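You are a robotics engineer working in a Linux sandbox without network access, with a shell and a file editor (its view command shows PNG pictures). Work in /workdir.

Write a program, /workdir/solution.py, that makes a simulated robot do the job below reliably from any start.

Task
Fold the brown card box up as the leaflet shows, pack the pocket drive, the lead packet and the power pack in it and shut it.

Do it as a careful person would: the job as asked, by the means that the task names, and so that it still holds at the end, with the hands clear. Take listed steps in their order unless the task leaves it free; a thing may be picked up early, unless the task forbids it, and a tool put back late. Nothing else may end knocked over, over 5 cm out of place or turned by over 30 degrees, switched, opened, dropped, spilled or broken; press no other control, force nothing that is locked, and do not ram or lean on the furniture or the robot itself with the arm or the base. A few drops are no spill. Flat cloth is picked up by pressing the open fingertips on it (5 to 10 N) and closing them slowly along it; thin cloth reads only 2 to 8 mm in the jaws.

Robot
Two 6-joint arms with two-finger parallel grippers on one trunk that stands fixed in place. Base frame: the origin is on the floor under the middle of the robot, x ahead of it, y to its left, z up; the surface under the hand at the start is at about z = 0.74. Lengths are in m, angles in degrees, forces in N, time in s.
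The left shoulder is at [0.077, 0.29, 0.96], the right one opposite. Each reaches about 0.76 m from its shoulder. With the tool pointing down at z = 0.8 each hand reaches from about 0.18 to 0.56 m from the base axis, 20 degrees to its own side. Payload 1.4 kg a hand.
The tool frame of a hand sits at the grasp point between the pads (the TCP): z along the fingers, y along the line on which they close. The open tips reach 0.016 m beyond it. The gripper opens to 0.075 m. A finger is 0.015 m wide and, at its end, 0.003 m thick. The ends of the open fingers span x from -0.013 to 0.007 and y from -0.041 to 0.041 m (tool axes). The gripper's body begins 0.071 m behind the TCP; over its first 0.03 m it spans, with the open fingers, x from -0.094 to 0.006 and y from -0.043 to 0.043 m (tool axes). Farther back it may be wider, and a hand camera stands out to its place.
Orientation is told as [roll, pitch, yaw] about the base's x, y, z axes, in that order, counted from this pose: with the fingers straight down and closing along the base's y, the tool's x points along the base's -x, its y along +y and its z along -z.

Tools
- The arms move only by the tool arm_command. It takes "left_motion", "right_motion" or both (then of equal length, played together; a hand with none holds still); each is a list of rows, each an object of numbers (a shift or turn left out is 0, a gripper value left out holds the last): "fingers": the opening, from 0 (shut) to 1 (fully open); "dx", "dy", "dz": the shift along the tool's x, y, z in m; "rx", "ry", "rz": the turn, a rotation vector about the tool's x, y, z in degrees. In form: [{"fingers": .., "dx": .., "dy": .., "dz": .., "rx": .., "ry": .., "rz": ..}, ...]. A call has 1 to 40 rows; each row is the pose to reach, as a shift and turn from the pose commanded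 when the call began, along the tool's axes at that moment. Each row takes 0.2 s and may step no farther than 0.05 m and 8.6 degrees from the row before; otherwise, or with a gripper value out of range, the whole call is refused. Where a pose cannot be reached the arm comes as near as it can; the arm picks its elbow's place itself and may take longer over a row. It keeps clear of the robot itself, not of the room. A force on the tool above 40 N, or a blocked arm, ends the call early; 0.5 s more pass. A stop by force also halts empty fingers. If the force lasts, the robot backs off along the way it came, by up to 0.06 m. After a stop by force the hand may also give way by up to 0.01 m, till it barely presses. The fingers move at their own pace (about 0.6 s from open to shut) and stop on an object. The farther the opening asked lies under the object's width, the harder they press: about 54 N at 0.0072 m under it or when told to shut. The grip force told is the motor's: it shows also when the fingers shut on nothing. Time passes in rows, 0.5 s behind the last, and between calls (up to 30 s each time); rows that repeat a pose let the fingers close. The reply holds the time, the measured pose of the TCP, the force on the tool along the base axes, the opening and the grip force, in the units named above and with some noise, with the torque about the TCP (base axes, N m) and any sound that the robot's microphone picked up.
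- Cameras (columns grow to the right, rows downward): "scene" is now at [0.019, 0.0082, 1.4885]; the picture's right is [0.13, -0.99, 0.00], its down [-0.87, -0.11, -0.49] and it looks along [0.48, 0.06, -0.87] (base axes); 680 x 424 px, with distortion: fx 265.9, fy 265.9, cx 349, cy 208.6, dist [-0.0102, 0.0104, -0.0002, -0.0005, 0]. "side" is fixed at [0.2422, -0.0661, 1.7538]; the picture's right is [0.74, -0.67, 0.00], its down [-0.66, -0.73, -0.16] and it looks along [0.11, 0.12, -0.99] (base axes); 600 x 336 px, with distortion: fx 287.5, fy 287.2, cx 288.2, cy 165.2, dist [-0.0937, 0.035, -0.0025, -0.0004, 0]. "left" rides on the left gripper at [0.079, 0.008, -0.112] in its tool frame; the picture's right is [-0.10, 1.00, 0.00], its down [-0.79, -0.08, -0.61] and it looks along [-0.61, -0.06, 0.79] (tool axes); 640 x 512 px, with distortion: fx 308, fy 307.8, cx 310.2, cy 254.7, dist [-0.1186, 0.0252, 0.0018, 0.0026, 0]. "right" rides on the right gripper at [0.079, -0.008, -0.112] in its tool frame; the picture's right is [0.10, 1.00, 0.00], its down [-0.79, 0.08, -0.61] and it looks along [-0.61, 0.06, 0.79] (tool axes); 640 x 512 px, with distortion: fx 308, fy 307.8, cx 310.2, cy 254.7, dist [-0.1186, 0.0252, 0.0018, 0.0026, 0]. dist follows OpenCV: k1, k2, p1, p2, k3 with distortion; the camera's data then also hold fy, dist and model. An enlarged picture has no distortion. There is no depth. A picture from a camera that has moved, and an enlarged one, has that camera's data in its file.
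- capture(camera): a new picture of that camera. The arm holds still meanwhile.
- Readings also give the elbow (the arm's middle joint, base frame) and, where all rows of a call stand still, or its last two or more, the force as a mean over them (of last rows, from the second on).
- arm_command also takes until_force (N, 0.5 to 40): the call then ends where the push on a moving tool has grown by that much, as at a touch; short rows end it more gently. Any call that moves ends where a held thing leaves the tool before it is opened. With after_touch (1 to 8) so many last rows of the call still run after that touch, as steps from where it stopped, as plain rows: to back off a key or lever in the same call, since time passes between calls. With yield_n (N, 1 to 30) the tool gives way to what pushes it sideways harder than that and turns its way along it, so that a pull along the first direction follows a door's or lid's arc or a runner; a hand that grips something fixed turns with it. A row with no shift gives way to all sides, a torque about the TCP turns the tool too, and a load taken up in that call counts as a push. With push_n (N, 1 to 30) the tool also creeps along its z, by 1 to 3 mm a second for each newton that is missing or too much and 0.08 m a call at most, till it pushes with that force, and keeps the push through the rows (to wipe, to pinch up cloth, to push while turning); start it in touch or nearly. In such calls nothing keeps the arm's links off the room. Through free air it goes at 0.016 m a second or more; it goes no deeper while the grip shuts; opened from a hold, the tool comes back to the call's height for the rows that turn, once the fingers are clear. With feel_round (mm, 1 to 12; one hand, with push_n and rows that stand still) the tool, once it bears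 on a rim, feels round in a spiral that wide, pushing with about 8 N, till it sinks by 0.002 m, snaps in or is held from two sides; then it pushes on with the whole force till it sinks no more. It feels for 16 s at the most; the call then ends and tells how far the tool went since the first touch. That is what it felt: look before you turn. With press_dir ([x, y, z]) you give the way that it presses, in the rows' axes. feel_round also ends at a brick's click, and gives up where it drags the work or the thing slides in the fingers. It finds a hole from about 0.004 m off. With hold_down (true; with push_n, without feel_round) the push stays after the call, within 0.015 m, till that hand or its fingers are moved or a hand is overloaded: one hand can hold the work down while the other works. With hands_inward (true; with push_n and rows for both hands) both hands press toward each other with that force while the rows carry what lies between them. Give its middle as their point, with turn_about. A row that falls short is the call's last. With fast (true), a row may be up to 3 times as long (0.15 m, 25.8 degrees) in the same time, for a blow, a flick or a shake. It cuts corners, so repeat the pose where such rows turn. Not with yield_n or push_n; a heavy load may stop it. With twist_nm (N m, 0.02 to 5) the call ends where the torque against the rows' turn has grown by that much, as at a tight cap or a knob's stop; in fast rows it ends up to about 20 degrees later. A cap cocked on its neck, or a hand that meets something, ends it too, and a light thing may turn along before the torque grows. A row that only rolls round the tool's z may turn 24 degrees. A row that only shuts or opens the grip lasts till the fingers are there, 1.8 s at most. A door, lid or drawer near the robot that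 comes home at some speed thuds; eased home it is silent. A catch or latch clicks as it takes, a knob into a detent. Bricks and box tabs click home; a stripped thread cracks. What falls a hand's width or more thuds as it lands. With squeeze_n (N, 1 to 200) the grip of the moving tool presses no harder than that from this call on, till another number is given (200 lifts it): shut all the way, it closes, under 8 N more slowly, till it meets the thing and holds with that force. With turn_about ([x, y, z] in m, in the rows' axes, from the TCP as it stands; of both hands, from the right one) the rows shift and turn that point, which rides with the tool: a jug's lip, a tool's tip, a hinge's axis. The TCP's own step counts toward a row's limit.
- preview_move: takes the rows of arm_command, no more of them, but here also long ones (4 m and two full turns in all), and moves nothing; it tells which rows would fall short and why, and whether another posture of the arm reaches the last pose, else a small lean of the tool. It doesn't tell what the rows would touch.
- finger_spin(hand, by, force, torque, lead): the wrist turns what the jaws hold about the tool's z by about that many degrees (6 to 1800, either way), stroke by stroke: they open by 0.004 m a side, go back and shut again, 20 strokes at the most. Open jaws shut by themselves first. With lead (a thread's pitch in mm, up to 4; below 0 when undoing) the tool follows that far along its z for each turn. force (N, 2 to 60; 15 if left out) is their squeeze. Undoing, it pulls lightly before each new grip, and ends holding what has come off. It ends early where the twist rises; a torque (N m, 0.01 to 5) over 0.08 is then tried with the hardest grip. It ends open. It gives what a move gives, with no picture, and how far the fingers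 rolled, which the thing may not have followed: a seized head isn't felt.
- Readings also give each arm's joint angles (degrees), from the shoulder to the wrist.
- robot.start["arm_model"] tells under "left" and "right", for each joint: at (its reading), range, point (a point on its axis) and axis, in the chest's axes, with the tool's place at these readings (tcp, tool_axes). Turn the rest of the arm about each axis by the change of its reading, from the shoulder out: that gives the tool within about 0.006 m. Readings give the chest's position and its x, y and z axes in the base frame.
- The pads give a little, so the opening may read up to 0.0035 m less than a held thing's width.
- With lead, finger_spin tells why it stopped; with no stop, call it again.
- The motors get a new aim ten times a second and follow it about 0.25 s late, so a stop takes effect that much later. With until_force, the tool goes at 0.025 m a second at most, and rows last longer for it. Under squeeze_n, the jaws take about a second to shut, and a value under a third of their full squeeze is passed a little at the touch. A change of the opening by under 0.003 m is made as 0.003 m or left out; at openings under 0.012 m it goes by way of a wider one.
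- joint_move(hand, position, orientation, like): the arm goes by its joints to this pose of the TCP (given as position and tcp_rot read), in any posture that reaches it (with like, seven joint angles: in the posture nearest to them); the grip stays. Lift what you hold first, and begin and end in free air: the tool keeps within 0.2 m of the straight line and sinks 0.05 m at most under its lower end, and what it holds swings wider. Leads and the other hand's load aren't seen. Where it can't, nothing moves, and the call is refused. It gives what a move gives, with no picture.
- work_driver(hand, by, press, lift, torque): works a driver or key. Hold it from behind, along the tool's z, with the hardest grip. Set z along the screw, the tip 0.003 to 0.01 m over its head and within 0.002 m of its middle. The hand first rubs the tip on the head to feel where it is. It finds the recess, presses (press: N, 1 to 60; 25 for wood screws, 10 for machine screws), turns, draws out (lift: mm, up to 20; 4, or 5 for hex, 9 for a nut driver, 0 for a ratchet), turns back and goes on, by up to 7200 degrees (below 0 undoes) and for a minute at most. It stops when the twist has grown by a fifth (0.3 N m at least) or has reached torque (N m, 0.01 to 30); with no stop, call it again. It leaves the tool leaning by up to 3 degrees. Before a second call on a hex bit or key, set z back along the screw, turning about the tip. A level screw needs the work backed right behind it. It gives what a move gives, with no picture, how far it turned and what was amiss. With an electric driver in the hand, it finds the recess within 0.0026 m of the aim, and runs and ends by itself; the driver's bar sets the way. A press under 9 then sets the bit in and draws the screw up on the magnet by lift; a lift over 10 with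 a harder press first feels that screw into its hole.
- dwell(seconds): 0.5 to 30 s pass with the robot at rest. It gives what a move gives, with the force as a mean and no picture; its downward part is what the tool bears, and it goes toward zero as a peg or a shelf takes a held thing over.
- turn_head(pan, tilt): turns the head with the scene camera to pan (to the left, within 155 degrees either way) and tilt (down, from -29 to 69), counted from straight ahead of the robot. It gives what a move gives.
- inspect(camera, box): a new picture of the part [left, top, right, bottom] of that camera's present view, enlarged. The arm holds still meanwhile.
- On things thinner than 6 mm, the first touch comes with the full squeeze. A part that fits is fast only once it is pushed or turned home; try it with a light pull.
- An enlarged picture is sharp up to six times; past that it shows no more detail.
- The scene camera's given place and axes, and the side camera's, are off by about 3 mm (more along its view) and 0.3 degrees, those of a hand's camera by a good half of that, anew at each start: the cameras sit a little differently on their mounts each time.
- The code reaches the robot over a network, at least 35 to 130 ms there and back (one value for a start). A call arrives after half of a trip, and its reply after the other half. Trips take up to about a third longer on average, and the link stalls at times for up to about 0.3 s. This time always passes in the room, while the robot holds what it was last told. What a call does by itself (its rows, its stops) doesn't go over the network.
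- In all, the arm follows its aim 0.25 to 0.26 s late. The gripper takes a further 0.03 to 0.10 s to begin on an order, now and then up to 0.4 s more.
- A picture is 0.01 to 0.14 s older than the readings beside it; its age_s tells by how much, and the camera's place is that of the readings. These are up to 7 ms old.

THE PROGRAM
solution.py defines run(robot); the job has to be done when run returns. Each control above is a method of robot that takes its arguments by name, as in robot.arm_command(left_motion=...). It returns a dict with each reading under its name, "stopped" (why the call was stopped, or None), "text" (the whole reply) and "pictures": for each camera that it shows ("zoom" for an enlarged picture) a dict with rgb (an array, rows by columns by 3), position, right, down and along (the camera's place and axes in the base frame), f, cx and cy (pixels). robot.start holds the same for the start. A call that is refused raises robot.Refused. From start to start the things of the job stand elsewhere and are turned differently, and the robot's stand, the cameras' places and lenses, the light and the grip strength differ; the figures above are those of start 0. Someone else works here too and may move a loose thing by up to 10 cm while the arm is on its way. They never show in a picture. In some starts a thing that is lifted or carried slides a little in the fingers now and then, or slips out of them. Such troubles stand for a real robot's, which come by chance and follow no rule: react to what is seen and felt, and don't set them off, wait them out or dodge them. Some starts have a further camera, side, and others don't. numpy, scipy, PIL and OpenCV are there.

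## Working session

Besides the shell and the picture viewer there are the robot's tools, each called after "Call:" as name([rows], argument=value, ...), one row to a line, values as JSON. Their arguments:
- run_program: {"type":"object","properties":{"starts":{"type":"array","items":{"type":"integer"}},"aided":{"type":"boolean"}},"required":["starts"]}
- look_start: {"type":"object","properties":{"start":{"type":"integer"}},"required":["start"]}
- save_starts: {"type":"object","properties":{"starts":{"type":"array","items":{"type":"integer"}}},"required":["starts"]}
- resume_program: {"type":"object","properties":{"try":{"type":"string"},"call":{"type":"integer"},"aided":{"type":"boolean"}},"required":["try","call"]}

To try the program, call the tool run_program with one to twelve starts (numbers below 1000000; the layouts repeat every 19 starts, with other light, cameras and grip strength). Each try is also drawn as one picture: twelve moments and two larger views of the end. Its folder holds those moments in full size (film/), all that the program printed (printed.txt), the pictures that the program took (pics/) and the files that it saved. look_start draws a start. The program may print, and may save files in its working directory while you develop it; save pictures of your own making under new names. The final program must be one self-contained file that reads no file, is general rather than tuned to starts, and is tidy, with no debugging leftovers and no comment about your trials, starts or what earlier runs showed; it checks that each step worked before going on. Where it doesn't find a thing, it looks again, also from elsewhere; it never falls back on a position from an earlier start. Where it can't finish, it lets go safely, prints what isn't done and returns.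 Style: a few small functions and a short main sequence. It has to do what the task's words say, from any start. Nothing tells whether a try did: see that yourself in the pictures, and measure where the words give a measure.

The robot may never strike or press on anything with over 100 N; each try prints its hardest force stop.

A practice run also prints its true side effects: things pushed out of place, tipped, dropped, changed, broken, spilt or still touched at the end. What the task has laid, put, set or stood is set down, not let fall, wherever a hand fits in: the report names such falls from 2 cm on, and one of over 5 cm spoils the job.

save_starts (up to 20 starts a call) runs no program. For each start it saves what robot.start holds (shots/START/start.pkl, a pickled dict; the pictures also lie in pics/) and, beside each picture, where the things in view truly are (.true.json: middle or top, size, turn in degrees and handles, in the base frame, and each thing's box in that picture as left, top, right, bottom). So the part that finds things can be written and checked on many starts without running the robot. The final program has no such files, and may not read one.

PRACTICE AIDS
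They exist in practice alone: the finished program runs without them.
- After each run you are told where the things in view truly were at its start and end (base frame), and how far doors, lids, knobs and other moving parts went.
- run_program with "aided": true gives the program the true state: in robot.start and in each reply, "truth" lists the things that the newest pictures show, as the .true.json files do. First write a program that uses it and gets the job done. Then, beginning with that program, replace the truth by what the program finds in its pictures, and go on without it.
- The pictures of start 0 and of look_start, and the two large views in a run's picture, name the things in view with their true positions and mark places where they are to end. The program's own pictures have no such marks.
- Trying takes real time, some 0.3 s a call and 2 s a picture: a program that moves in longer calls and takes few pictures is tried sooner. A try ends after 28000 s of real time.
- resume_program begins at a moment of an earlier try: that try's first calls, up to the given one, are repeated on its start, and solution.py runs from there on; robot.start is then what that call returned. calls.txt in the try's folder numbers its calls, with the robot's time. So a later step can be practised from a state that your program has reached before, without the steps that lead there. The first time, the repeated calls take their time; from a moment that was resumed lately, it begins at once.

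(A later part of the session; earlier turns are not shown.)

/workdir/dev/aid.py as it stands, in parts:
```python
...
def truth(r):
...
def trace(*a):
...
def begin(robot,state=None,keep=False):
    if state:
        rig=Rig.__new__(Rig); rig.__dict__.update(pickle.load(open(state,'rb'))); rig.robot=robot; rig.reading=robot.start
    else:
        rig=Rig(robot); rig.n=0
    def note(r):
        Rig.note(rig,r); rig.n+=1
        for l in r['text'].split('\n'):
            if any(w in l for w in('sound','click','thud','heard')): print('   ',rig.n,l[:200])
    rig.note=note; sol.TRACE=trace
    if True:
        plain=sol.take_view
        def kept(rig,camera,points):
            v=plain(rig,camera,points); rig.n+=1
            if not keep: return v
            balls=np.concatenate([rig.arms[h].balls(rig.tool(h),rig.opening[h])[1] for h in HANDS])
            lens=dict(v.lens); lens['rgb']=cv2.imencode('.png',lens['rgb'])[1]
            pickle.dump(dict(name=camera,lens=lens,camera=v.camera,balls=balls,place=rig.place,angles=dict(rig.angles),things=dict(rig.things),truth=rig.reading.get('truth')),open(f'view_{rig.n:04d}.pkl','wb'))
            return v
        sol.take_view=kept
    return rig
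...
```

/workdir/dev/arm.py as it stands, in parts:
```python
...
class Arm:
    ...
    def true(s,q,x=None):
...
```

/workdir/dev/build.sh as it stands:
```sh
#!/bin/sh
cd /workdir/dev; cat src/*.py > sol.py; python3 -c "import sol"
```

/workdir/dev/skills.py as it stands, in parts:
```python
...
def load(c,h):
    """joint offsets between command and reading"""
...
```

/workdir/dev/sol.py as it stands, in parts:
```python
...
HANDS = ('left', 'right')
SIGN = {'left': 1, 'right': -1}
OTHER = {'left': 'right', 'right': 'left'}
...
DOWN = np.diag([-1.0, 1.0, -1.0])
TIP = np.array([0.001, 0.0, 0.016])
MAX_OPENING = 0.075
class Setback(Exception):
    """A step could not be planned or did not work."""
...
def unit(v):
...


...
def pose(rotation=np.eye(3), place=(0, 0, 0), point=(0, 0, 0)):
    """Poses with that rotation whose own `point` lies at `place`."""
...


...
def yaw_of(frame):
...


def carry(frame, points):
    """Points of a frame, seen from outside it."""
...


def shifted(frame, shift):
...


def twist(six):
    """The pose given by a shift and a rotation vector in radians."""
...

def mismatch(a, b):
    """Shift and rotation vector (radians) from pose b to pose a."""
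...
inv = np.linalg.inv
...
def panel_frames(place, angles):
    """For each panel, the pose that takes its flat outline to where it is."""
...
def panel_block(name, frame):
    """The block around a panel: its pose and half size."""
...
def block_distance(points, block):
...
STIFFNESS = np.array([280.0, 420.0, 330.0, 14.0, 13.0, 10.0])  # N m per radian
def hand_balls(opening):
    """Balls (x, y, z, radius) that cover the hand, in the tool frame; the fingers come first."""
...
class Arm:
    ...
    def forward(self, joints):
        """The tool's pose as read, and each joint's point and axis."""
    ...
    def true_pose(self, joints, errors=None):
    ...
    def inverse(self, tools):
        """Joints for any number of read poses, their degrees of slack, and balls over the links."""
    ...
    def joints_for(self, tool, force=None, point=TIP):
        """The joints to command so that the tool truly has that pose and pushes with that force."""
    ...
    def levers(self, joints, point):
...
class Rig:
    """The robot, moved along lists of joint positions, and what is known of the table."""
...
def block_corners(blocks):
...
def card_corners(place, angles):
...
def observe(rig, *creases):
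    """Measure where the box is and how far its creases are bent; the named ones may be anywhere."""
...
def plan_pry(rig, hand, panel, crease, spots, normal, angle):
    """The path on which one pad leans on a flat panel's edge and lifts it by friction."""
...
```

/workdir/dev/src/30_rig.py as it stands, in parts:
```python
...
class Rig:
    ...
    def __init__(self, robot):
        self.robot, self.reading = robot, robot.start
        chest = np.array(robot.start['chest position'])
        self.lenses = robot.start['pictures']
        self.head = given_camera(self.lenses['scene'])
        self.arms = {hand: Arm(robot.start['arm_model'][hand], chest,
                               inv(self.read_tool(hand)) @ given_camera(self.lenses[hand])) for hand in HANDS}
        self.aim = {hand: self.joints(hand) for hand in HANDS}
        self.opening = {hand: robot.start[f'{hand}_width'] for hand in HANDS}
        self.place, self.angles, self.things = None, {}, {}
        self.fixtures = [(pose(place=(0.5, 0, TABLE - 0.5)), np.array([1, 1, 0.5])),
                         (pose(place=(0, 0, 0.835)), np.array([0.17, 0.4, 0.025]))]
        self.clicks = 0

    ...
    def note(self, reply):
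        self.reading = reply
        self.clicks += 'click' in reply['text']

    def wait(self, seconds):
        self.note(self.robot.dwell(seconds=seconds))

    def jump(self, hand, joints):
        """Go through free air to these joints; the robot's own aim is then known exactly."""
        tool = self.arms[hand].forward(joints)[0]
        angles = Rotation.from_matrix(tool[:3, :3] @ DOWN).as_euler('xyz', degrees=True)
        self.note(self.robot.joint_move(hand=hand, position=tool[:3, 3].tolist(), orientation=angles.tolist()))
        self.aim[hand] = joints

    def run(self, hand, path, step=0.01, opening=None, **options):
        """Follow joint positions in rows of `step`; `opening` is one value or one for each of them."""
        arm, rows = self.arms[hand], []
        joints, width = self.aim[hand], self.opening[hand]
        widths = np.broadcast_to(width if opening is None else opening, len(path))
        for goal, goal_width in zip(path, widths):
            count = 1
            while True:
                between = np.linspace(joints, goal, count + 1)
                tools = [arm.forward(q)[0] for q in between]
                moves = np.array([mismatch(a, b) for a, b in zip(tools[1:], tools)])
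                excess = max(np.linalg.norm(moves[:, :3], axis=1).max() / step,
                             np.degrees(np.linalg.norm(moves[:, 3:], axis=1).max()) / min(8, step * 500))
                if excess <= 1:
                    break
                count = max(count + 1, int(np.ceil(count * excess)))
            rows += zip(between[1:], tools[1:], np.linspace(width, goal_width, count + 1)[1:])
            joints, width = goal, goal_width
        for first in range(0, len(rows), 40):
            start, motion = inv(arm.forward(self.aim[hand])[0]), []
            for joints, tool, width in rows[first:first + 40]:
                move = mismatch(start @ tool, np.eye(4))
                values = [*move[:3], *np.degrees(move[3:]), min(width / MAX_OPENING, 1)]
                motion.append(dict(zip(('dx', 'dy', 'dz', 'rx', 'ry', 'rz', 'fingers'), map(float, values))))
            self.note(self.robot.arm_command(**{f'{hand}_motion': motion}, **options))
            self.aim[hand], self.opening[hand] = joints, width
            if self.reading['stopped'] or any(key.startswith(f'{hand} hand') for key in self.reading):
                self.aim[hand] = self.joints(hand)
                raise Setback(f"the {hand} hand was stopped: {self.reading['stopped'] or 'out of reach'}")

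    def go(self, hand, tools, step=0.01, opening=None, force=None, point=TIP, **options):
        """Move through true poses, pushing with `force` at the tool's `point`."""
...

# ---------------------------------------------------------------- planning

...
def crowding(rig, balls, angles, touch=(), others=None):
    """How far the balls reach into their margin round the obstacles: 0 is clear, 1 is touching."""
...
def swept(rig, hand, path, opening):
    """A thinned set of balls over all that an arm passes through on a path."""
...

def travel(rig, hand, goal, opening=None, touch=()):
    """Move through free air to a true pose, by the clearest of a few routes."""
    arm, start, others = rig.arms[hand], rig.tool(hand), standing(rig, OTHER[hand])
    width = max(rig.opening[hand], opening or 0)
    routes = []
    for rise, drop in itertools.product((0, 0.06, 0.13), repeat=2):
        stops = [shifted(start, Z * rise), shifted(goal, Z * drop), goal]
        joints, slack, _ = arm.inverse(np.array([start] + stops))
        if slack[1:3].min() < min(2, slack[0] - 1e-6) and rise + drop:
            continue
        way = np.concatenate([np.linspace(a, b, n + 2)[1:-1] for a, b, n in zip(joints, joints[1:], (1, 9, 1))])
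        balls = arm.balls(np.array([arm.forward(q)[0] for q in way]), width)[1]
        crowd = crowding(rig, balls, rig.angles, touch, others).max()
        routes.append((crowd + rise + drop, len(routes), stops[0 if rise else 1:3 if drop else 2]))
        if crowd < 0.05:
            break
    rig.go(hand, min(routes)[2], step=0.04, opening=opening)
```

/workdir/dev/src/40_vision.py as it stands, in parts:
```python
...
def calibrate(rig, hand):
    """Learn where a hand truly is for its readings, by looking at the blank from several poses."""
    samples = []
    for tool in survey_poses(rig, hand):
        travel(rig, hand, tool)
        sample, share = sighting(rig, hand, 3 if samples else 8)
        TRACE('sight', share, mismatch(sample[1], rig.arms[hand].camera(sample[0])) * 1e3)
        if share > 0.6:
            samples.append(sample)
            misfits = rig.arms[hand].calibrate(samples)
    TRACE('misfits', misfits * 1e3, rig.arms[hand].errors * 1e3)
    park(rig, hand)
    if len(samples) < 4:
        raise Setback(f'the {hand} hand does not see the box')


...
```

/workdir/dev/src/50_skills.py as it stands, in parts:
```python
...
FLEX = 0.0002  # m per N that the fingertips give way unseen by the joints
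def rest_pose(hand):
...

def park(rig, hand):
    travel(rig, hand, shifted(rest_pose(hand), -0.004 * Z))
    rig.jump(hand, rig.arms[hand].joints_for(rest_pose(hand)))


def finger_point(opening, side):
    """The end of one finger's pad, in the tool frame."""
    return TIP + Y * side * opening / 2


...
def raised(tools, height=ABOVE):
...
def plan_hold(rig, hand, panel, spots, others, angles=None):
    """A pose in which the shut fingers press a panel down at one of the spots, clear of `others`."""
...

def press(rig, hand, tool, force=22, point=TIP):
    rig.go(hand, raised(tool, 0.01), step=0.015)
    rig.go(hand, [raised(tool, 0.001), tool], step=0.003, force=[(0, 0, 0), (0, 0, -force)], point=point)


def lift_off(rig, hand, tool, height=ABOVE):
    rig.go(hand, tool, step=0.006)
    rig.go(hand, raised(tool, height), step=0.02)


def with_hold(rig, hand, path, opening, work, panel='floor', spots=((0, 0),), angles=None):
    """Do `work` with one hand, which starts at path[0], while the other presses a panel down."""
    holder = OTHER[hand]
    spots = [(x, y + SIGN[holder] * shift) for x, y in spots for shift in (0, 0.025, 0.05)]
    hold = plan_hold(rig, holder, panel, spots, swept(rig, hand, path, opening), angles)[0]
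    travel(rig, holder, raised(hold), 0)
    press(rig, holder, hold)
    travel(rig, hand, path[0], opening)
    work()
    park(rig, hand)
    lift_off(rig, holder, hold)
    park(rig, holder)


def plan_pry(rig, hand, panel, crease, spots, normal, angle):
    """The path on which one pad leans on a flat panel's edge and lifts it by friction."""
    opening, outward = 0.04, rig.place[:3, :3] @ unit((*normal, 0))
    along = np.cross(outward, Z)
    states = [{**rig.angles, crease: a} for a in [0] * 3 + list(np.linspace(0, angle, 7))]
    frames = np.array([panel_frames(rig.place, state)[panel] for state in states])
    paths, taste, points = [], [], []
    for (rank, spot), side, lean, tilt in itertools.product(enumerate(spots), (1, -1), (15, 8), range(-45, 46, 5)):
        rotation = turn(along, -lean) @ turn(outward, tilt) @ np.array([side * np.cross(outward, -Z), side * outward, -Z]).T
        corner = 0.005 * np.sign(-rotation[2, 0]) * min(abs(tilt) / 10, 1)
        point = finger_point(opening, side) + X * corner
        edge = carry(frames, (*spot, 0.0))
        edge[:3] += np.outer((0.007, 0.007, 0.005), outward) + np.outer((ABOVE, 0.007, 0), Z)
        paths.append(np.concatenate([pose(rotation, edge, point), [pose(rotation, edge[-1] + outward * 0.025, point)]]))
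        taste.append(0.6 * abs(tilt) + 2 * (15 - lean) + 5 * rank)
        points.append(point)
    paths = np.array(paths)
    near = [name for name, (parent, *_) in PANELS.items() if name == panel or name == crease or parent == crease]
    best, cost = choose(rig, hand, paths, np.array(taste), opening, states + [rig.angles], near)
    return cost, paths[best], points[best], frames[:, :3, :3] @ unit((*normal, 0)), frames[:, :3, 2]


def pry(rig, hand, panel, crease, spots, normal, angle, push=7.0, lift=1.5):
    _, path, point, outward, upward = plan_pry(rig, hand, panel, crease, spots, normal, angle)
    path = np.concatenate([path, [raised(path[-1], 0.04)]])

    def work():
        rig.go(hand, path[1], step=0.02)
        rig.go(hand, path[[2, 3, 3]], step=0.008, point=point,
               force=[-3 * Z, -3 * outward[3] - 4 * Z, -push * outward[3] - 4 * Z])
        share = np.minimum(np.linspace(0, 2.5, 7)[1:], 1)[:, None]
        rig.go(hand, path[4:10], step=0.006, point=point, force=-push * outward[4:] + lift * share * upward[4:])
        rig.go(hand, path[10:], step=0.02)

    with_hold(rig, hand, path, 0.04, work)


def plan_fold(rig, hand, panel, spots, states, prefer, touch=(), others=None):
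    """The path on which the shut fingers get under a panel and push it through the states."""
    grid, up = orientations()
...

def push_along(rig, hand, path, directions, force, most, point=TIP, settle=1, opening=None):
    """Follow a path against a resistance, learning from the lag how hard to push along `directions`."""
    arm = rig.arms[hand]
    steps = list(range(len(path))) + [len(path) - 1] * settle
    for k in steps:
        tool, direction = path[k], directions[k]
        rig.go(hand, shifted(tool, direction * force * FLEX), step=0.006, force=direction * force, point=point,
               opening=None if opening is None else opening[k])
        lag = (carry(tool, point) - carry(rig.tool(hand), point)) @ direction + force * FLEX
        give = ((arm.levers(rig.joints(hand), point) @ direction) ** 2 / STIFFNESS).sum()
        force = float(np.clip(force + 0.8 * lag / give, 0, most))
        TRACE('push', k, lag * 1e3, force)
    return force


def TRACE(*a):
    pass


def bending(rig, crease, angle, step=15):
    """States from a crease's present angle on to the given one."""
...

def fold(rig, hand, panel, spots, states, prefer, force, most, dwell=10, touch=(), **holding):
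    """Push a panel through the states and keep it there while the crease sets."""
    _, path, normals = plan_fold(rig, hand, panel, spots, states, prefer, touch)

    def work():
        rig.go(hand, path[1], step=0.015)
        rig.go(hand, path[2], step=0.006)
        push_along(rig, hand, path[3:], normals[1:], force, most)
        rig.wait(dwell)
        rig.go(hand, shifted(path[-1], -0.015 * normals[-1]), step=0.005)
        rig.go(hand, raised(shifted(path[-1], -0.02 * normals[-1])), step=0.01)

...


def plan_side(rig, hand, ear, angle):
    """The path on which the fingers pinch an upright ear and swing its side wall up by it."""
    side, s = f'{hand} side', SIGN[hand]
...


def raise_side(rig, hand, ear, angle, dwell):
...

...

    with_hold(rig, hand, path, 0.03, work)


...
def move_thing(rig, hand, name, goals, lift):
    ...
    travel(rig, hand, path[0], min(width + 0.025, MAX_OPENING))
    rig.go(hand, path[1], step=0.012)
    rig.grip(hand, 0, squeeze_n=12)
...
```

View /workdir/runs/021_start0/film.png

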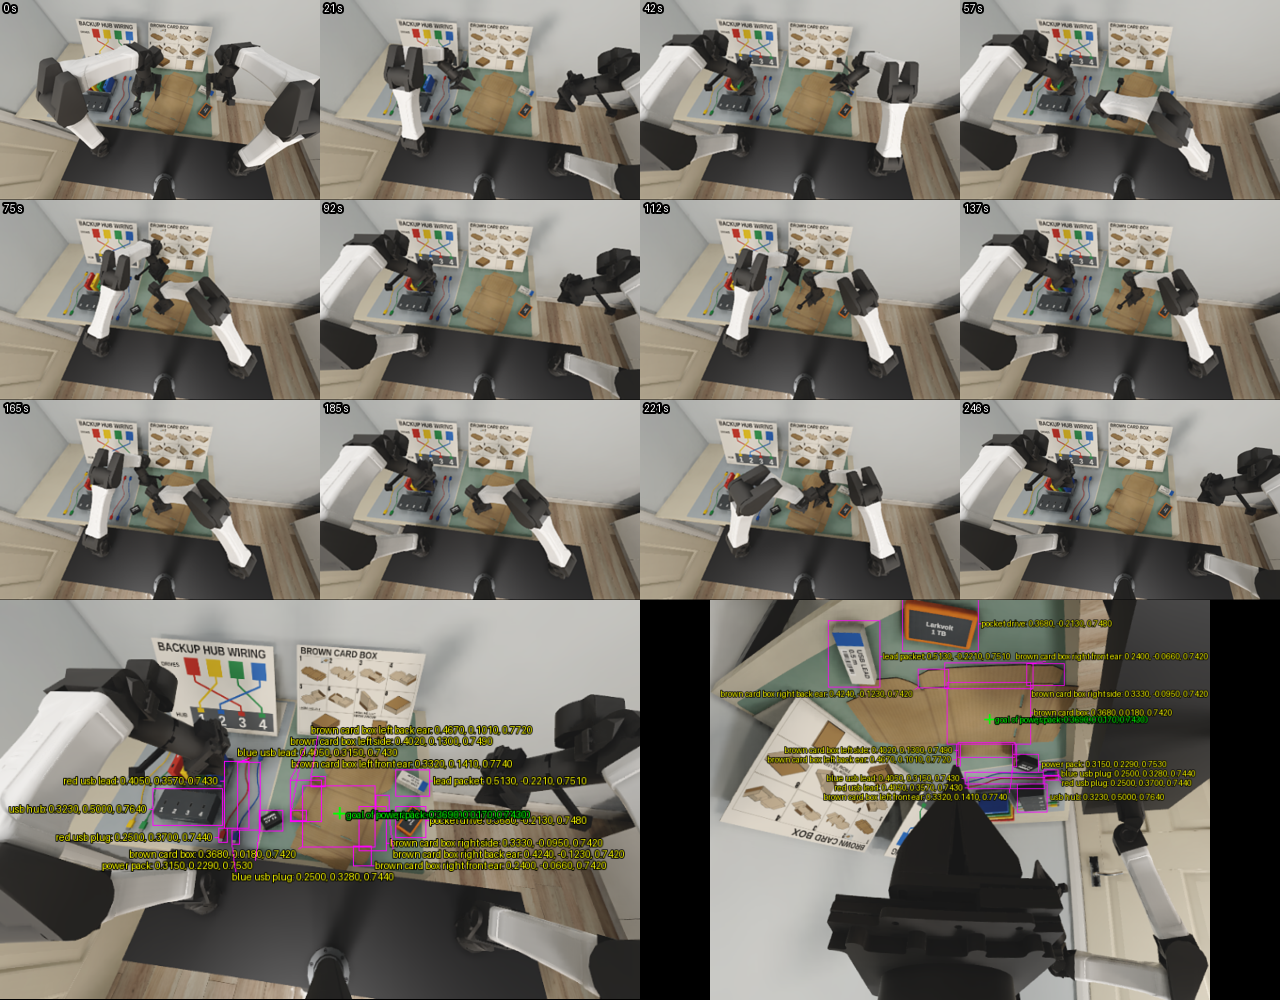

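```bash
cd /workdir && cat > dev/mock.py <<'EOF'
"""offline planning checks"""
import sys; sys.path.insert(0,'/workdir/dev')
from aid import *
import json
def layout(s):
    st=pickle.load(open(f'/workdir/shots/{s}/start.pkl','rb')); t=json.load(open(f'/workdir/shots/{s}/pics/000_scene.true.json')); t=t if isinstance(t,list) else t['things']
    rig=Rig(type('R',(),{'start':st})); rig.place,_,rig.things,_=truth({'truth':t})
    behind=card_corners(rig.place,{})[...,0].max()+0.025
    rig.fixtures.append((pose(place=(behind+0.5,0,1)),np.array([0.5,1,1])))
    return rig
def attempt(f,*a,**k):
    try: return f'{f(*a,**k)[0]:4.0f}'
    except Setback: return '   -'
EOF
cat > /tmp/t.py <<'EOF'
from mock import *
for s in range(19):
    rig=layout(s); o=f'{s:2} x={rig.place[0,3]:.3f} yaw={yaw_of(rig.place):3.0f} back ears:'
    for h in HANDS: o+=attempt(plan_pry,rig,h,f'{h} back ear',f'{h} back ear',[(0.111,0.1328*SIGN[h])],(0.46,0.89*SIGN[h]),65)
    o+=' front ears:'
    for h in HANDS: o+=attempt(plan_pry,rig,h,f'{h} front ear',f'{h} front ear',[(-0.116,0.1328*SIGN[h])],(-0.445,0.895*SIGN[h]),65)
    rig.angles={f'{h} {p}':a for h in HANDS for p,a in(('side',52),('front ear',90),('back ear',90))}
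    for shift in (0,0.02):
        rig.place=shifted(rig.place,X*shift); o+=' | front:'
        for h in HANDS: o+=attempt(plan_pry,rig,h,'inner wall','front wall',[(u,0.092*SIGN[h]) for u in(-0.155,-0.145,-0.135)],(0,SIGN[h]),35)
    print(o)
EOF
cd dev; PYTHONPATH=. python3 /tmp/t.py
```

```text
Traceback (most recent call last):
  File "/tmp/t.py", line 1, in <module>
    from mock import *
  File "/workdir/dev/mock.py", line 3, in <module>
    from aid import *
  File "/workdir/dev/aid.py", line 3, in <module>
    import sol
  File "/workdir/dev/sol.py", line 8, in <module>
    import cv2
ModuleNotFoundError: No module named 'cv2'
```

```bash
cd /workdir; sed -i '1s/.*/import sys; sys.path.insert(0,"\/workdir\/dev")\nfrom mock import */' /tmp/t.py; python3 /tmp/t.py
```

```text
 0 x=0.368 yaw=-16 back ears:   9   0 front ears:   -  15 | front:  58  85 | front:  25  85
 1 x=0.320 yaw=-11 back ears:   0   0 front ears:  12   - | front:  85   - | front:  85  88
 2 x=0.310 yaw=  2 back ears:   0   0 front ears:  17  24 | front:   -   - | front:  85  85
 3 x=0.480 yaw=-12 back ears:  60  12 front ears:   0   0 | front:   6   9 | front:   6   6
 4 x=0.384 yaw=-26 back ears:  18   0 front ears:   0  15 | front:  10  85 | front:   6  85
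 5 x=0.390 yaw= -8 back ears:  46   0 front ears:   0   9 | front:  58  85 | front:  25  77
 6 x=0.307 yaw=-11 back ears:   0   0 front ears:  15   - | front:   -   - | front:  85   -
 7 x=0.429 yaw= 21 back ears:   7  21 front ears:   3  14 | front:  45   6 | front:  11   6
 8 x=0.309 yaw=-10 back ears:   0   - front ears:  15   - | front:   -   - | front:  85   -
 9 x=0.342 yaw=-15 back ears:   9   0 front ears:   8  16 | front:  85   - | front:  73  85
10 x=0.404 yaw= -9 back ears:  15   3 front ears:   0   6 | front:  36  85 | front:  16  58
11 x=0.336 yaw= 19 back ears:   0   6 front ears:  88   6 | front:   -  85 | front:  85  58
12 x=0.329 yaw= 18 back ears:  14   9 front ears:   -   9 | front:   -  85 | front:  98  82
13 x=0.417 yaw=  9 back ears:   3  18 front ears:   3   0 | front:  61  25 | front:  42  10
14 x=0.368 yaw= 13 back ears:   0   9 front ears:  15   3 | front:  85  72 | front:  85  58
15 x=0.327 yaw= 18 back ears:   0  12 front ears:   -  26 | front:   -  85 | front:   -  84
16 x=0.333 yaw= 10 back ears:   0   6 front ears:  16  33 | front:   -  85 | front:  85  85
17 x=0.342 yaw=  7 back ears:   0   3 front ears:  16  12 | front:  85  85 | front:  85  85
18 x=0.330 yaw=-16 back ears:   9   0 front ears:   9   - | front:  85   - | front:  85  85
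```

```bash
cd /workdir; cat >> dev/mock.py <<'EOF'
def blame(rig,hand,path,opening,states,touch=()):
    """worst obstacle at each step of a path"""
    slack,balls=rig.arms[hand].balls(path,opening); out=[]
    margin=np.r_[np.clip(0.002-(hand_balls(0)[:,2]-TIP[2])*0.16,0,0.02),[0.025]*6]
    for k in range(len(path)):
        blocks=dict(enumerate(rig.fixtures),**rig.things); blocks.update({n:panel_block(n,f) for n,f in panel_frames(rig.place,states[min(k,len(states)-1)]).items()}); w=(-9,)
        for n,b in blocks.items():
            d=1-(block_distance(balls[k,:,:3],b)-balls[k,:,3])/margin
            if n in touch: d[:FINGER_BALLS]=0
            elif n in (0,'floor') or n in PANELS and abs(b[0][2,3]-TABLE)<CARD: d[:FINGER_BALLS]-=0.003/margin[:FINGER_BALLS]
            if d.max()>w[0]: w=(d.max(),SH(str(n)),d.argmax()-FINGER_BALLS)
        out.append(f'{w[0]:.1f}:{w[1]}#{w[2]}' if w[0]>0 else '.')
    return f'slack {slack.min():.0f} '+' '.join(out)
def describe(rig,tool):
    L=inv(rig.place)@tool
    return f'up {np.round(-L[:3,2]*100)} cam {np.round(L[:3,0]*100)} tip {np.round(carry(L,TIP)*1e3)}'
EOF
cat > /tmp/t.py <<'EOF'
import sys; sys.path.insert(0,"/workdir/dev")
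from mock import *
for s,h in ((1,'left'),(17,'left'),(5,'right'),(11,'right')):
    rig=layout(s)
    rig.angles={f'{h} {p}':a for h in HANDS for p,a in(('side',52),('front ear',90),('back ear',90))}
    c,path,*_=plan_pry(rig,h,'inner wall','front wall',[(u,0.092*SIGN[h]) for u in(-0.155,-0.145,-0.135)],(0,SIGN[h]),35)
    print(s,c,describe(rig,path[2]),blame(rig,h,path,0.04,[{**rig.angles,'front wall':a} for a in [0]*3+list(np.linspace(0,35,7))+[0]],('inner wall','wall top','front wall')))
print(hand_balls(0)[FINGER_BALLS:]*1e3)
EOF
python3 /tmp/t.py | head -4
```

```text
1 84.8320512636936 up [ 9. 26. 96.] cam [-100.    2.    8.] tip [-147.   78.    5.] slack 30 . 0.6:1#24 1.0:1#24 1.0:1#24 0.6:1#24 0.3:1#24 . . . . .
17 84.8320512636936 up [ 9. 26. 96.] cam [-100.    2.    8.] tip [-147.   78.    5.] slack 34 0.0:1#-12 0.6:1#24 1.0:1#24 1.0:1#24 0.6:1#24 0.3:1#24 0.1:1#15 . . . .
5 84.8320512636936 up [  9. -26.  96.] cam [-100.   -2.    8.] tip [-147.  -78.    5.] slack 39 . 0.6:1#24 1.0:1#24 1.0:1#24 0.6:1#24 0.3:1#24 . . . . .
11 84.8320512636936 up [  9. -26.  96.] cam [-100.   -2.    8.] tip [-147.  -78.    5.] slack 36 . 0.6:1#24 1.0:1#24 1.0:1#24 0.6:1#24 0.3:1#24 . . . . .
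```

```bash
cd /workdir; cat > /tmp/t.py <<'EOF'
import sys; sys.path.insert(0,"/workdir/dev")
from mock import *
for s in range(19):
    rig=layout(s); o=f'{s:2} x={rig.place[0,3]:.3f} yaw={yaw_of(rig.place):3.0f}'
    for items in (1,0):
        o+=' | front:'
        if not items: rig.things={}
        for h in HANDS: o+=attempt(plan_pry,rig,h,'inner wall','front wall',[(u,0.092*SIGN[h]) for u in(-0.157,-0.147,-0.137)],(0,SIGN[h]),35)
    o+=' wing:'
    for h in HANDS: o+=attempt(plan_pry,rig,h,f'{h} wing','back wall',[(u,0.1266*SIGN[h]) for u in(0.19,0.17)],(0,SIGN[h]),35)
    print(o)
EOF
python3 /tmp/t.py
```

```text
 0 x=0.368 yaw=-16 | front:   9  17 | front:   9  17 wing:  18   3
 1 x=0.320 yaw=-11 | front:  22   - | front:  22   - wing:   9   3
 2 x=0.310 yaw=  2 | front:   -   - | front:   -   - wing:   6   9
 3 x=0.480 yaw=-12 | front:   0   0 | front:   0   0 wing:   -  18
 4 x=0.384 yaw=-26 | front:   0  17 | front:   0  17 wing:  24   3
 5 x=0.390 yaw= -8 | front:   9  14 | front:   9  14 wing:  18   9
 6 x=0.307 yaw=-11 | front:  27   - | front:  27   - wing:   9   3
 7 x=0.429 yaw= 21 | front:   9   0 | front:   9   0 wing:   6  27
 8 x=0.309 yaw=-10 | front:  27   - | front:  27   - wing:   9   3
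 9 x=0.342 yaw=-15 | front:  13  27 | front:  13  27 wing:  18   3
10 x=0.404 yaw= -9 | front:   6  12 | front:   6  12 wing:  21   9
11 x=0.336 yaw= 19 | front:   -  12 | front:   -  12 wing:   3  12
12 x=0.329 yaw= 18 | front:   -  15 | front:   -  15 wing:   3  15
13 x=0.417 yaw=  9 | front:   9   3 | front:   9   3 wing:  12  24
14 x=0.368 yaw= 13 | front:  17  10 | front:  17  10 wing:   3  15
15 x=0.327 yaw= 18 | front:   -  15 | front:   -  15 wing:   3  18
16 x=0.333 yaw= 10 | front:  27  17 | front:  27  17 wing:   3  12
17 x=0.342 yaw=  7 | front:  22  17 | front:  22  17 wing:   3  10
18 x=0.330 yaw=-16 | front:  16   - | front:  16   - wing:  15   3
```

```bash
cd /workdir
python3 - <<'EOF'
p='dev/src/30_rig.py'; s=open(p).read()
a=s.index('    def run(self'); b=s.index('# ---------------------------------------------------------------- planning')
s=s[:a]+'''    def add(self, hand, tools, step=0.01, opening=None, force=None, point=TIP):
        """Queue rows of `step` through true poses, each with an opening and a force at `point`."""
        arm, rows, tools = self.arms[hand], self.queue[hand], np.reshape(tools, (-1, 4, 4))
        joints, width = rows[-1] if rows else (self.aim[hand], self.opening[hand])
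        widths = np.broadcast_to(width if opening is None else opening, len(tools))
        forces = np.broadcast_to(0 * Z if force is None else force, (len(tools), 3))
        for tool, goal_width, push in zip(tools, widths, forces):
            goal, count, excess = arm.joints_for(tool, push, point), 0, 2
            while excess > 1:
                count = max(count + 1, int(np.ceil(count * excess)))
                between = [arm.forward(q)[0] for q in np.linspace(joints, goal, count + 1)]
                moves = np.array([mismatch(a, b) for a, b in zip(between[1:], between)])
                excess = max(np.linalg.norm(moves[:, :3], axis=1).max() / step,
                             np.degrees(np.linalg.norm(moves[:, 3:], axis=1).max()) / min(8.3, step * 600))
            rows += zip(np.linspace(joints, goal, count + 1)[1:], np.linspace(width, goal_width, count + 1)[1:])
            joints, width = goal, goal_width

    def stay(self, hand, count, opening=None):
        joints, width = self.queue[hand][-1] if self.queue[hand] else (self.aim[hand], self.opening[hand])
        self.queue[hand] += [(joints, width if opening is None else opening)] * count

    def align(self):
        """Let the hand with fewer rows queued wait for the other."""
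        for hand in HANDS:
            self.stay(hand, len(self.queue[OTHER[hand]]) - len(self.queue[hand]))

    def play(self, **options):
        """Carry out the queued rows of both hands together."""
        movers = [hand for hand in HANDS if self.queue[hand]]
        self.align()
        queue, self.queue = self.queue, {hand: [] for hand in HANDS}
        for first in range(0, len(queue['left']), 40):
            for hand in movers:
                start = inv(self.arms[hand].forward(self.aim[hand])[0])
                rows = options[f'{hand}_motion'] = []
                for self.aim[hand], self.opening[hand] in queue[hand][first:first + 40]:
                    move = mismatch(start @ self.arms[hand].forward(self.aim[hand])[0], np.eye(4))
                    values = [*move[:3], *np.degrees(move[3:]), min(self.opening[hand] / MAX_OPENING, 1)]
                    rows.append(dict(zip(('dx', 'dy', 'dz', 'rx', 'ry', 'rz', 'fingers'), map(float, values))))
            self.reading = self.note(self.robot.arm_command(**options))
            if self.reading['stopped'] or any(key.startswith(('left hand', 'right hand')) for key in self.reading):
                self.aim.update({hand: self.joints(hand) for hand in movers})
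                raise Setback(f"a hand was stopped: {self.reading['stopped'] or 'out of reach'}")

    def bound_for(self, hand):
        """The true poses that a hand's queued rows lead through."""
        return np.array([self.tool(hand)] + [self.arms[hand].true_pose(joints) for joints, _ in self.queue[hand]])


'''+s[b:]
s=s.replace("""        self.reading = reply
        self.clicks += 'click' in reply['text']
""","""        self.clicks += 'click' in reply['text']
        return reply
""").replace("self.note(self.robot.dwell(seconds=seconds))","self.reading = self.note(self.robot.dwell(seconds=seconds))")
s=s.replace("        self.note(self.robot.joint_move(","        self.reading = self.note(self.robot.joint_move(")
s=s.replace("        self.place, self.angles, self.things = None, {}, {}\n","        self.queue = {hand: [] for hand in HANDS}\n        self.place, self.angles, self.things = None, {}, {}\n")
a=s.index('def travel(')
s=s[:a]+'''def travel(rig, hand, goal, opening=None, touch=()):
    """Queue the clearest of a few routes through free air, after the other hand's rows if need be."""
    arm, start, other = rig.arms[hand], rig.bound_for(hand)[-1], OTHER[hand]
    width, ahead = max(rig.opening[hand], opening or 0), rig.bound_for(other)
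    ahead = ahead[min(len(rig.queue[hand]), len(ahead) - 1):]
    routes = []
    for wait, rise, drop in itertools.product((0, 1) if len(ahead) > 1 else (1,), (0, 0.06, 0.13), (0, 0.06, 0.13)):
        stops = [shifted(start, Z * rise), shifted(goal, Z * drop), goal]
        joints, slack, _ = arm.inverse(np.array([start] + stops))
        if slack[1:3].min() < min(2, slack[0] - 1e-6) and rise + drop:
            continue
        way = np.concatenate([np.linspace(a, b, n + 2)[1:-1] for a, b, n in zip(joints, joints[1:], (1, 9, 1))])
        balls = arm.balls(np.array([arm.forward(q)[0] for q in way]), width)[1]
        others = swept(rig, other, ahead[-1] if wait else ahead[::-2], MAX_OPENING)
        crowd = crowding(rig, balls, rig.angles, touch, others).max()
        routes.append((crowd + rise + drop + 0.1 * wait, len(routes), wait, stops[0 if rise else 1:3 if drop else 2]))
        if crowd < 0.05:
            break
    *_, wait, stops = min(routes)
    if wait:
        rig.align()
    rig.add(hand, stops, 0.045, opening)


'''
open(p,'w').write(s)
p='dev/src/40_vision.py'; s=open(p).read()
s=s.replace("""        travel(rig, hand, tool)
""","""        travel(rig, hand, tool)
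        rig.play()
""").replace("""    park(rig, hand)
    if len(samples)""","""    travel(rig, hand, rest_pose(hand))
    if len(samples)""")
open(p,'w').write(s)

p='dev/src/50_skills.py'; s=open(p).read()
a=s.index('def park('); b=s.index('def finger_point')
s=s[:a]+'''def park(rig, *hands):
    for hand in hands:
        travel(rig, hand, rest_pose(hand))
    rig.play()


'''+s[b:]
a=s.index('def press('); b=s.index('def plan_pry')
s=s[:a]+'''def press(rig, hand, tool, force=22, point=TIP):
    rig.add(hand, raised(tool, 0.008), 0.02)
    rig.add(hand, [raised(tool, 0.001), tool], 0.004, force=[0 * Z, -force * Z], point=point)


def with_hold(rig, hand, path, opening, work, panel='floor', spots=((0, 0),), angles=None):
    """Do `work` with one hand, which starts at path[0], while the other presses a panel down."""
    holder = OTHER[hand]
    spots = [(x, y + SIGN[holder] * shift) for x, y in spots for shift in (0, 0.025, 0.05)]
    hold = plan_hold(rig, holder, panel, spots, swept(rig, hand, path, opening), angles)[0]
    travel(rig, holder, raised(hold), 0)
    press(rig, holder, hold)
    rig.stay(hand, len(rig.queue[holder]) - 20)
    travel(rig, hand, path[0], opening)
    rig.play()
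    work()
    rig.align()
    rig.add(holder, hold, 0.01)
    rig.add(holder, raised(hold), 0.025)
    park(rig, hand, holder)


'''+s[b:]
a=s.index("    def work():\n        rig.go(hand, path[1], step=0.02)"); b=s.index("    with_hold(rig, hand, path, 0.04, work)")
s=s[:a]+'''    def work():
        rig.add(hand, path[1], 0.02)
        rig.add(hand, path[[2, 3, 3]], 0.008, point=point,
                force=[-3 * Z, -3 * outward[3] - 4 * Z, -push * outward[3] - 4 * Z])
        rig.stay(hand, 2)
        share = np.minimum(np.linspace(0, 2.5, 7)[1:], 1)[:, None]
        rig.add(hand, path[4:10], 0.006, point=point, force=-push * outward[4:] + lift * share * upward[4:])
        rig.stay(hand, 2)
        rig.play()
        rig.add(hand, path[10:], 0.02)

'''+s[b:]
a=s.index('def push_along'); b=s.index('def TRACE')
s=s[:a]+'''def push_along(rig, hand, path, directions, forces, point=TIP, stride=3):
    """Follow a path against about these forces, learning from the lag how hard to push."""
    arm, extra, last = rig.arms[hand], 0, len(path) - 1
    for k in list(range(len(path))) + [last]:
        tool, direction, force = path[k], directions[k], max(forces[k] + extra, 0)
        rig.add(hand, shifted(tool, direction * force * FLEX), 0.008, force=direction * force, point=point)
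        if (last - k) % stride == 0:
            rig.play()
            lag = (carry(tool, point) - carry(rig.tool(hand), point)) @ direction + force * FLEX
            give = ((arm.levers(rig.joints(hand), point) @ direction) ** 2 / STIFFNESS).sum()
            limit = 1 + 0.4 * forces[k]
            extra = np.clip(extra + 0.8 * lag / give, -limit, limit)
            TRACE('push', k, lag * 1e3, force)


'''+s[b:]
a=s.index('def fold('); b=s.index('def plan_side')
s=s[:a]+'''def fold(rig, hand, panel, spots, states, prefer, force, dwell=4, touch=(), **holding):
    """Push a panel through the states, at last with that force, and let the crease set."""
    _, path, normals = plan_fold(rig, hand, panel, spots, states, prefer, touch)

    def work():
        rig.add(hand, path[1], 0.02)
        rig.add(hand, path[2], 0.008)
        push_along(rig, hand, path[3:], normals[1:], force * np.linspace(0.4, 1, len(normals) - 1))
        rig.wait(dwell)
        rig.add(hand, shifted(path[-1], -0.015 * normals[-1]), 0.008)
        rig.add(hand, raised(shifted(path[-1], -0.02 * normals[-1])), 0.015)

    with_hold(rig, hand, np.concatenate([path, [raised(path[-1])]]), 0, work, **holding)


'''+s[b:]
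a=s.index("    def work():\n        rig.go(hand, path[1], step=0.01)"); b=s.index("    with_hold(rig, hand, path, 0.03, work)")
s=s[:a]+'''    def work():
        rig.add(hand, path[1], 0.015)
        rig.stay(hand, 4, 0)
        rig.play(squeeze_n=10)
        push_along(rig, hand, path[2:-1], directions[1:], np.linspace(5, 3 + angle / 15, len(path) - 3),
                   (0, 0, 0.007))
        rig.wait(dwell)
        rig.add(hand, path[-2:-5:-1], 0.008)
        rig.stay(hand, 3, 0.03)
        rig.add(hand, raised(path[-4]), 0.02)
        rig.play(squeeze_n=200)

'''+s[b:]
a=s.index("    rig.go(hand, path[1], step=0.012)")
s=s[:a]+'''    rig.add(hand, path[1], 0.015)
    rig.stay(hand, 5, 0)
    rig.play(squeeze_n=12)
    rig.add(hand, path[2:5], 0.015)
    rig.stay(hand, 2)
    rig.stay(hand, 3, width + 0.008)
    rig.add(hand, path[5], 0.02)
    rig.play()
    park(rig, hand)


'''
open(p,'w').write(s)
p='dev/aid.py'; s=open(p).read()
s=s.replace("print('   ',rig.n,l[:200])\n","print('   ',rig.n,l[:200])\n        return r\n").replace("rig.robot=robot; rig.reading=robot.start","rig.robot=robot; rig.queue={h:[] for h in HANDS}; rig.reading=robot.start if 'left_position' in robot.start else robot.dwell(seconds=0.5); rig.n+='left_position' not in robot.start")
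open(p,'w').write(s)
EOF
grep -n "rig.go\|rig.grip\|lift_off" dev/src/*.py; dev/build.sh
cat >> dev/mock.py <<'EOF'
class Fake:
    """a robot that goes exactly where it is told; counts time"""
    def __init__(s,start):
        s.start=start; s.t=0; s.T={h:pose(Rotation.from_euler('xyz',start[f'{h}_tcp_rot'],degrees=True).as_matrix()@DOWN,start[f'{h}_position']) for h in HANDS}; s.w={h:.075 for h in HANDS}; s.log=[]
    def reply(s):
        r={'text':'','stopped':None,'t':s.t}
        for h in HANDS: r[f'{h}_position']=s.T[h][:3,3]; r[f'{h}_tcp_rot']=Rotation.from_matrix(s.T[h][:3,:3]@DOWN).as_euler('xyz',degrees=True); r[f'{h}_width']=s.w[h]; r[f'{h}_contact_force']=[0,0,0]
        return r
    def dwell(s,seconds): s.t+=seconds+.6; return s.reply()
    def joint_move(s,hand,position,orientation,**k):
        s.T[hand]=pose(Rotation.from_euler('xyz',orientation,degrees=True).as_matrix()@DOWN,position); s.t+=1; return s.reply()
    def arm_command(s,**k):
        ns=set()
        for h in HANDS:
            rows=k.get(f'{h}_motion')
            if rows is None: continue
            ns.add(len(rows)); P=np.eye(4)
            for r in rows:
                Q=twist([r['dx'],r['dy'],r['dz'],*np.radians([r['rx'],r['ry'],r['rz']])]); m=mismatch(Q,P); P=Q
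                assert np.linalg.norm(m[:3])<=.05 and np.degrees(np.linalg.norm(m[3:]))<=8.6 and 0<=r['fingers']<=1,m
            s.T[h]=s.T[h]@P; s.w[h]=rows[-1]['fingers']*.075
        assert len(ns)==1 and 0<min(ns)<=40,ns
        s.t+=.2*min(ns)+.6; return s.reply()
def faked(s):
    rig=layout(s); rig.robot=Fake(rig.robot.start)
    for h in HANDS: rig.jump(h,rig.arms[h].joints_for(rest_pose(h)))
    return rig
EOF
cat > /tmp/t.py <<'EOF'
import sys; sys.path.insert(0,"/workdir/dev")
from mock import *
rig=faked(0); h='left'; s=1; ear=f'{h} back ear'; other=f'{h} front ear'
def T(): print(round(rig.robot.t,1),round(time.process_time(),1))
T(); pry(rig,h,'inner wall','front wall',[(u,0.092*s) for u in(-0.157,-0.147,-0.137)],(0,s),35); T()
pry(rig,h,ear,ear,[(0.111,0.1328*s)],(0.46,0.89*s),65); rig.angles[ear]=15; T()
fold(rig,h,ear,[(0.11,0.12*s)],bending(rig,ear,160,20),unit((0.5,0.3*s,1)),2); rig.angles[ear]=90; T()
raise_side(rig,h,ear,60,0.5); rig.angles[f'{h} side']=21; T()
fold(rig,h,other,[(-0.114,0.12*s)],bending(rig,other,160,20),unit((-0.5,0.3*s,1)),2); T()
EOF
python3 /tmp/t.py
```

```text
2 0.5
19.0 0.8
38.0 1.0
64.2 1.4
85.7 1.7
111.7 4.4
```

```bash
cd /workdir; cat > solution.py <<'EOF'
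import sys; sys.path.insert(0,'/workdir/dev')
from aid import *
def run(robot):
    t0=time.time()
    rig=begin(robot,'/workdir/runs/021_start0/state_40.pkl',keep=True)
    sol.TRACE=lambda *a: a[0]=='push' and (a[1]<4 or print('   push',*map(fmt,a[1:]),end=';')) or a[0]=='push' or trace(*a)
    pry(rig,'left','inner wall','front wall',[(u,0.092) for u in(-0.157,-0.147,-0.137)],(0,1),38,9,2.5); observe(rig,'front wall')
    for h in HANDS:
        s=SIGN[h]; ear=f'{h} back ear'; other=f'{h} front ear'
        pry(rig,h,ear,ear,[(0.111,0.1328*s)],(0.46,0.89*s),65); observe(rig,ear)
        if rig.angles[ear]<10: return
        fold(rig,h,ear,[(0.11,0.12*s)],bending(rig,ear,160,20),unit((0.5,0.3*s,1)),2); observe(rig,ear)
        raise_side(rig,h,ear,60,0.5); observe(rig,f'{h} side')
        fold(rig,h,other,[(-0.114,0.12*s)],bending(rig,other,160,20),unit((-0.5,0.3*s,1)),2); observe(rig,other)
    for h in HANDS:
        raise_side(rig,h,f'{h} back ear',92,6); observe(rig,f'{h} side')
    print('real',time.time()-t0)
EOF
```

```text
(no output)
```

Call:
resume_program(try="021_start0", call=40, aided=true)

```text
start 0: the program crashed; ended at 164 s after 35 calls; force stops 1, the hardest at 44 N; side effects: kit box is still touched; picture: runs/022_start0/film.png
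truly, at the start (base frame, m): brown card box middle [0.368, 0.021, 0.741], turned -106.0 degrees; pocket drive middle [0.368, -0.213, 0.748], turned 147.0 degrees; brown card box inside top [0.37, 0.02, 0.743], turned -106.0 degrees; lead packet middle [0.513, -0.221, 0.751], turned 63.0 degrees; power pack middle [0.315, 0.229, 0.753], turned -51.0 degrees; brown card box left front ear middle [0.307, 0.161, 0.741], turned to -0.0 degrees (shut 90.0, open 0.0); brown card box front wall middle [0.276, 0.047, 0.741], turned to -0.0 degrees (shut 90.0, open 0.0); brown card box wall top middle [0.252, 0.054, 0.741], turned to -0.0 degrees (shut 90.0, open 0.0); brown card box left side middle [0.401, 0.134, 0.741], turned to 0.0 degrees (shut 90.0, open 0.0); brown card box inner wall middle [0.229, 0.061, 0.741], turned to 0.0 degrees (shut 90.0, open 0.0); brown card box right side middle [0.336, -0.093, 0.741], turned to 0.0 degrees (shut 90.0, open 0.0); brown card box right back ear middle [0.427, -0.119, 0.741], turned to 0.0 degrees (shut 90.0, open 0.0); brown card box right front ear middle [0.242, -0.065, 0.741], turned to -0.0 degrees (shut 90.0, open 0.0); brown card box left back ear middle [0.492, 0.108, 0.741], turned to 0.0 degrees (shut 90.0, open 0.0); brown card box right lid wing middle [0.52, -0.135, 0.741], turned to 0.0 degrees (shut 90.0, open 0.0); brown card box back wall middle [0.46, -0.006, 0.741], turned to -0.0 degrees (shut 90.0, open 0.0)
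truly, at the end (base frame, m): brown card box middle [0.368, 0.016, 0.742], turned -106.0 degrees; pocket drive middle [0.368, -0.213, 0.748], turned 147.0 degrees; brown card box inside top [0.37, 0.015, 0.743], turned -106.0 degrees; lead packet middle [0.513, -0.221, 0.751], turned 63.0 degrees; power pack middle [0.319, 0.229, 0.753], turned -51.0 degrees; brown card box left front ear middle [0.305, 0.155, 0.75], turned to 0.0 degrees (shut 90.0, open 0.0); brown card box front wall middle [0.276, 0.042, 0.742], turned to 0.7 degrees (shut 90.0, open 0.0); brown card box back wall middle [0.46, -0.01, 0.742], turned to -0.0 degrees (shut 90.0, open 0.0); blue usb plug middle [0.25, 0.328, 0.744], turned -90.0 degrees; brown card box left side middle [0.399, 0.128, 0.75], turned to 22.2 degrees (shut 90.0, open 0.0); brown card box right side middle [0.336, -0.098, 0.742], turned to 0.0 degrees (shut 90.0, open 0.0); brown card box wall top middle [0.252, 0.049, 0.742], turned to 0.1 degrees (shut 90.0, open 0.0); brown card box left back ear middle [0.465, 0.1, 0.772], turned to 90.7 degrees (shut 90.0, open 0.0); brown card box inner wall middle [0.228, 0.055, 0.742], turned to 0.0 degrees (shut 90.0, open 0.0); red usb plug middle [0.25, 0.37, 0.744], turned -90.0 degrees; brown card box right back ear middle [0.427, -0.123, 0.742], turned to 0.0 degrees (shut 90.0, open 0.0)
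truly, parts that move: brown card box left front ear turns from 90 (shut) to 0 (open) degrees: -0 at the start, -0 to -0 on the way, 0 at the end; brown card box front wall turns from 90 (shut) to 0 (open) degrees: -0 at the start, -0 to 0.7 on the way, 0.7 at the end; brown card box wall top turns from 90 (shut) to 0 (open) degrees: -0 at the start, -0 to 0.1 on the way, 0.1 at the end; brown card box left side turns from 90 (shut) to 0 (open) degrees: 0 at the start, 0 to 46.3 on the way, 22.2 at the end; brown card box inner wall turns from 90 (shut) to 0 (open) degrees: 0 at the start, 0 to 0 on the way, 0 at the end; brown card box right side turns from 90 (shut) to 0 (open) degrees: 0 at the start, 0 to 0 on the way, 0 at the end; brown card box right back ear turns from 90 (shut) to 0 (open) degrees: 0 at the start, 0 to 0 on the way, 0 at the end; brown card box right front ear turns from 90 (shut) to 0 (open) degrees: -0 at the start, -0 to -0 on the way, 0 at the end
46 SEEN 0.95  at [367.7  19.2] -14.6
52 SEEN 0.98 lbe=14 at [367.3  19.5] -14.6
   push 4 -12.7 2.9;   push 7 -0.30 1.35;   push 7 -1.31 1.16;62 SEEN 0.98 lbe=94 at [367.3  19. ] -14.6
   push 5 1.32 7.1;   push 5 0.30 7.5;73 SEEN 0.83 lbe=89 ls=22 at [366.5  15.7] -15.5
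Traceback (most recent call last):
  File "solution.py", line 14, in run
    fold(rig,h,other,[(-0.114,0.12*s)],bending(rig,other,160,20),unit((-0.5,0.3*s,1)),2); observe(rig,other)
    ~~~~^^^^^^^^^^^^^^^^^^^^^^^^^^^^^^^^^^^^^^^^^^^^^^^^^^^^^^^^^^^^^^^^^^^^^^^^^^^^^^^^
  File "/workdir/dev/sol.py", line 956, in fold
    with_hold(rig, hand, np.concatenate([path, [raised(path[-1])]]), 0, work, **holding)
    ~~~~~~~~~^^^^^^^^^^^^^^^^^^^^^^^^^^^^^^^^^^^^^^^^^^^^^^^^^^^^^^^^^^^^^^^^^^^^^^^^^^^
  File "/workdir/dev/sol.py", line 840, in with_hold
    work()
    ~~~~^^
  File "/workdir/dev/sol.py", line 951, in work
    push_along(rig, hand, path[3:], normals[1:], force * np.linspace(0.4, 1, len(normals) - 1))
    ~~~~~~~~~~^^^^^^^^^^^^^^^^^^^^^^^^^^^^^^^^^^^^^^^^^^^^^^^^^^^^^^^^^^^^^^^^^^^^^^^^^^^^^^^^^
  File "/workdir/dev/sol.py", line 926, in push_along
    rig.play()
    ~~~~~~~~^^
  File "/workdir/dev/sol.py", line 362, in play
    raise Setback(f"a hand was stopped: {self.reading['stopped'] or 'out of reach'}")
sol.Setback: a hand was stopped: stopped in row 6 (left hand): the force on the tool passed its limit at 44 N (the readings are from after the stop); the commanded pose is now the measured one
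```

```bash
cd /workdir; ls runs/022_start0/film; cat > /tmp/t.py <<'EOF'
import sys; sys.path.insert(0,"/workdir/dev")
from mock import *
rig=Rig.__new__(Rig); rig.__dict__.update(pickle.load(open('runs/022_start0/state_73.pkl','rb')))
h='left'; other='left front ear'; st=bending(rig,other,160,20)
c,path,n=plan_fold(rig,h,other,[(-0.114,0.12)],st,unit((-0.5,0.3,1)))
print(c); 
for t in path: print(describe(rig,t),np.degrees(rig.arms[h].inverse(t)[0]))
print(blame(rig,h,path,0,st[:1]*2+st,(other,)))
print(carry(inv(rig.place),block_corners([rig.things['power pack']])[0])*1e3)
EOF
python3 /tmp/t.py
```

```text
00_0s.png
01_12s.png
02_26s.png
03_42s.png
04_57s.png
05_70s.png
06_89s.png
07_100s.png
08_115s.png
09_136s.png
10_155s.png
11_164s.png
93.81293877622014
up [-29.  43.  85.] cam [ 31.  89. -35.] tip [-139.  171.   73.] [   9.1  -15.1  158.2   21.    62.3 -106.9]
up [-29.  43.  85.] cam [ 31.  89. -35.] tip [-139.  171.    3.] [   9.1    8.3  165.    -9.2   62.3 -106.9]
up [-29.  43.  85.] cam [ 31.  89. -35.] tip [-115.  153.    3.] [  15.3   11.7  160.6  -11.2   64.2 -100.3]
up [-29.  43.  85.] cam [ 31.  89. -35.] tip [-122.  123.    3.] [ 24.6  11.  162.9 -16.6  67.5 -90.8]
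up [-29.  43.  85.] cam [ 31.  89. -35.] tip [-117.  114.   21.] [ 27.2   5.1 160.8  -9.7  68.5 -88.2]
up [-29.  43.  85.] cam [ 31.  89. -35.] tip [-101.  106.   40.] [ 28.3   2.5 155.7  -2.4  69.  -87.1]
up [-29.  43.  85.] cam [ 31.  89. -35.] tip [-83. 103.  49.] [ 28.2   3.9 150.9   1.1  68.9 -87.3]
up [-29.  43.  85.] cam [ 31.  89. -35.] tip [-68. 102.  50.] [ 27.5   6.5 147.3   2.3  68.6 -87.9]
up [-29.  43.  85.] cam [ 31.  89. -35.] tip [-53. 104.  47.] [ 26.5  10.1 144.1   2.3  68.2 -88.9]
up [-29.  43.  85.] cam [ 31.  89. -35.] tip [-40. 107.  39.] [ 25.3  14.  141.7   1.3  67.7 -90.1]
up [-29.  43.  85.] cam [ 31.  89. -35.] tip [-31. 112.  27.] [ 24.   17.9 140.3  -0.7  67.3 -91.4]
slack 10 . 0.8:pp#-36 0.7:pp#-28 0.2:1#0 0.0:1#0 . . . . . .
[[ -70.8  189.9   26. ]
 [ -70.8  189.9    0. ]
 [ -94.5  155.2   26. ]
 [ -94.5  155.2    0. ]
 [-120.3  223.8   26. ]
 [-120.3  223.8    0. ]
 [-144.   189.2   26. ]
 [-144.   189.2    0. ]]
```

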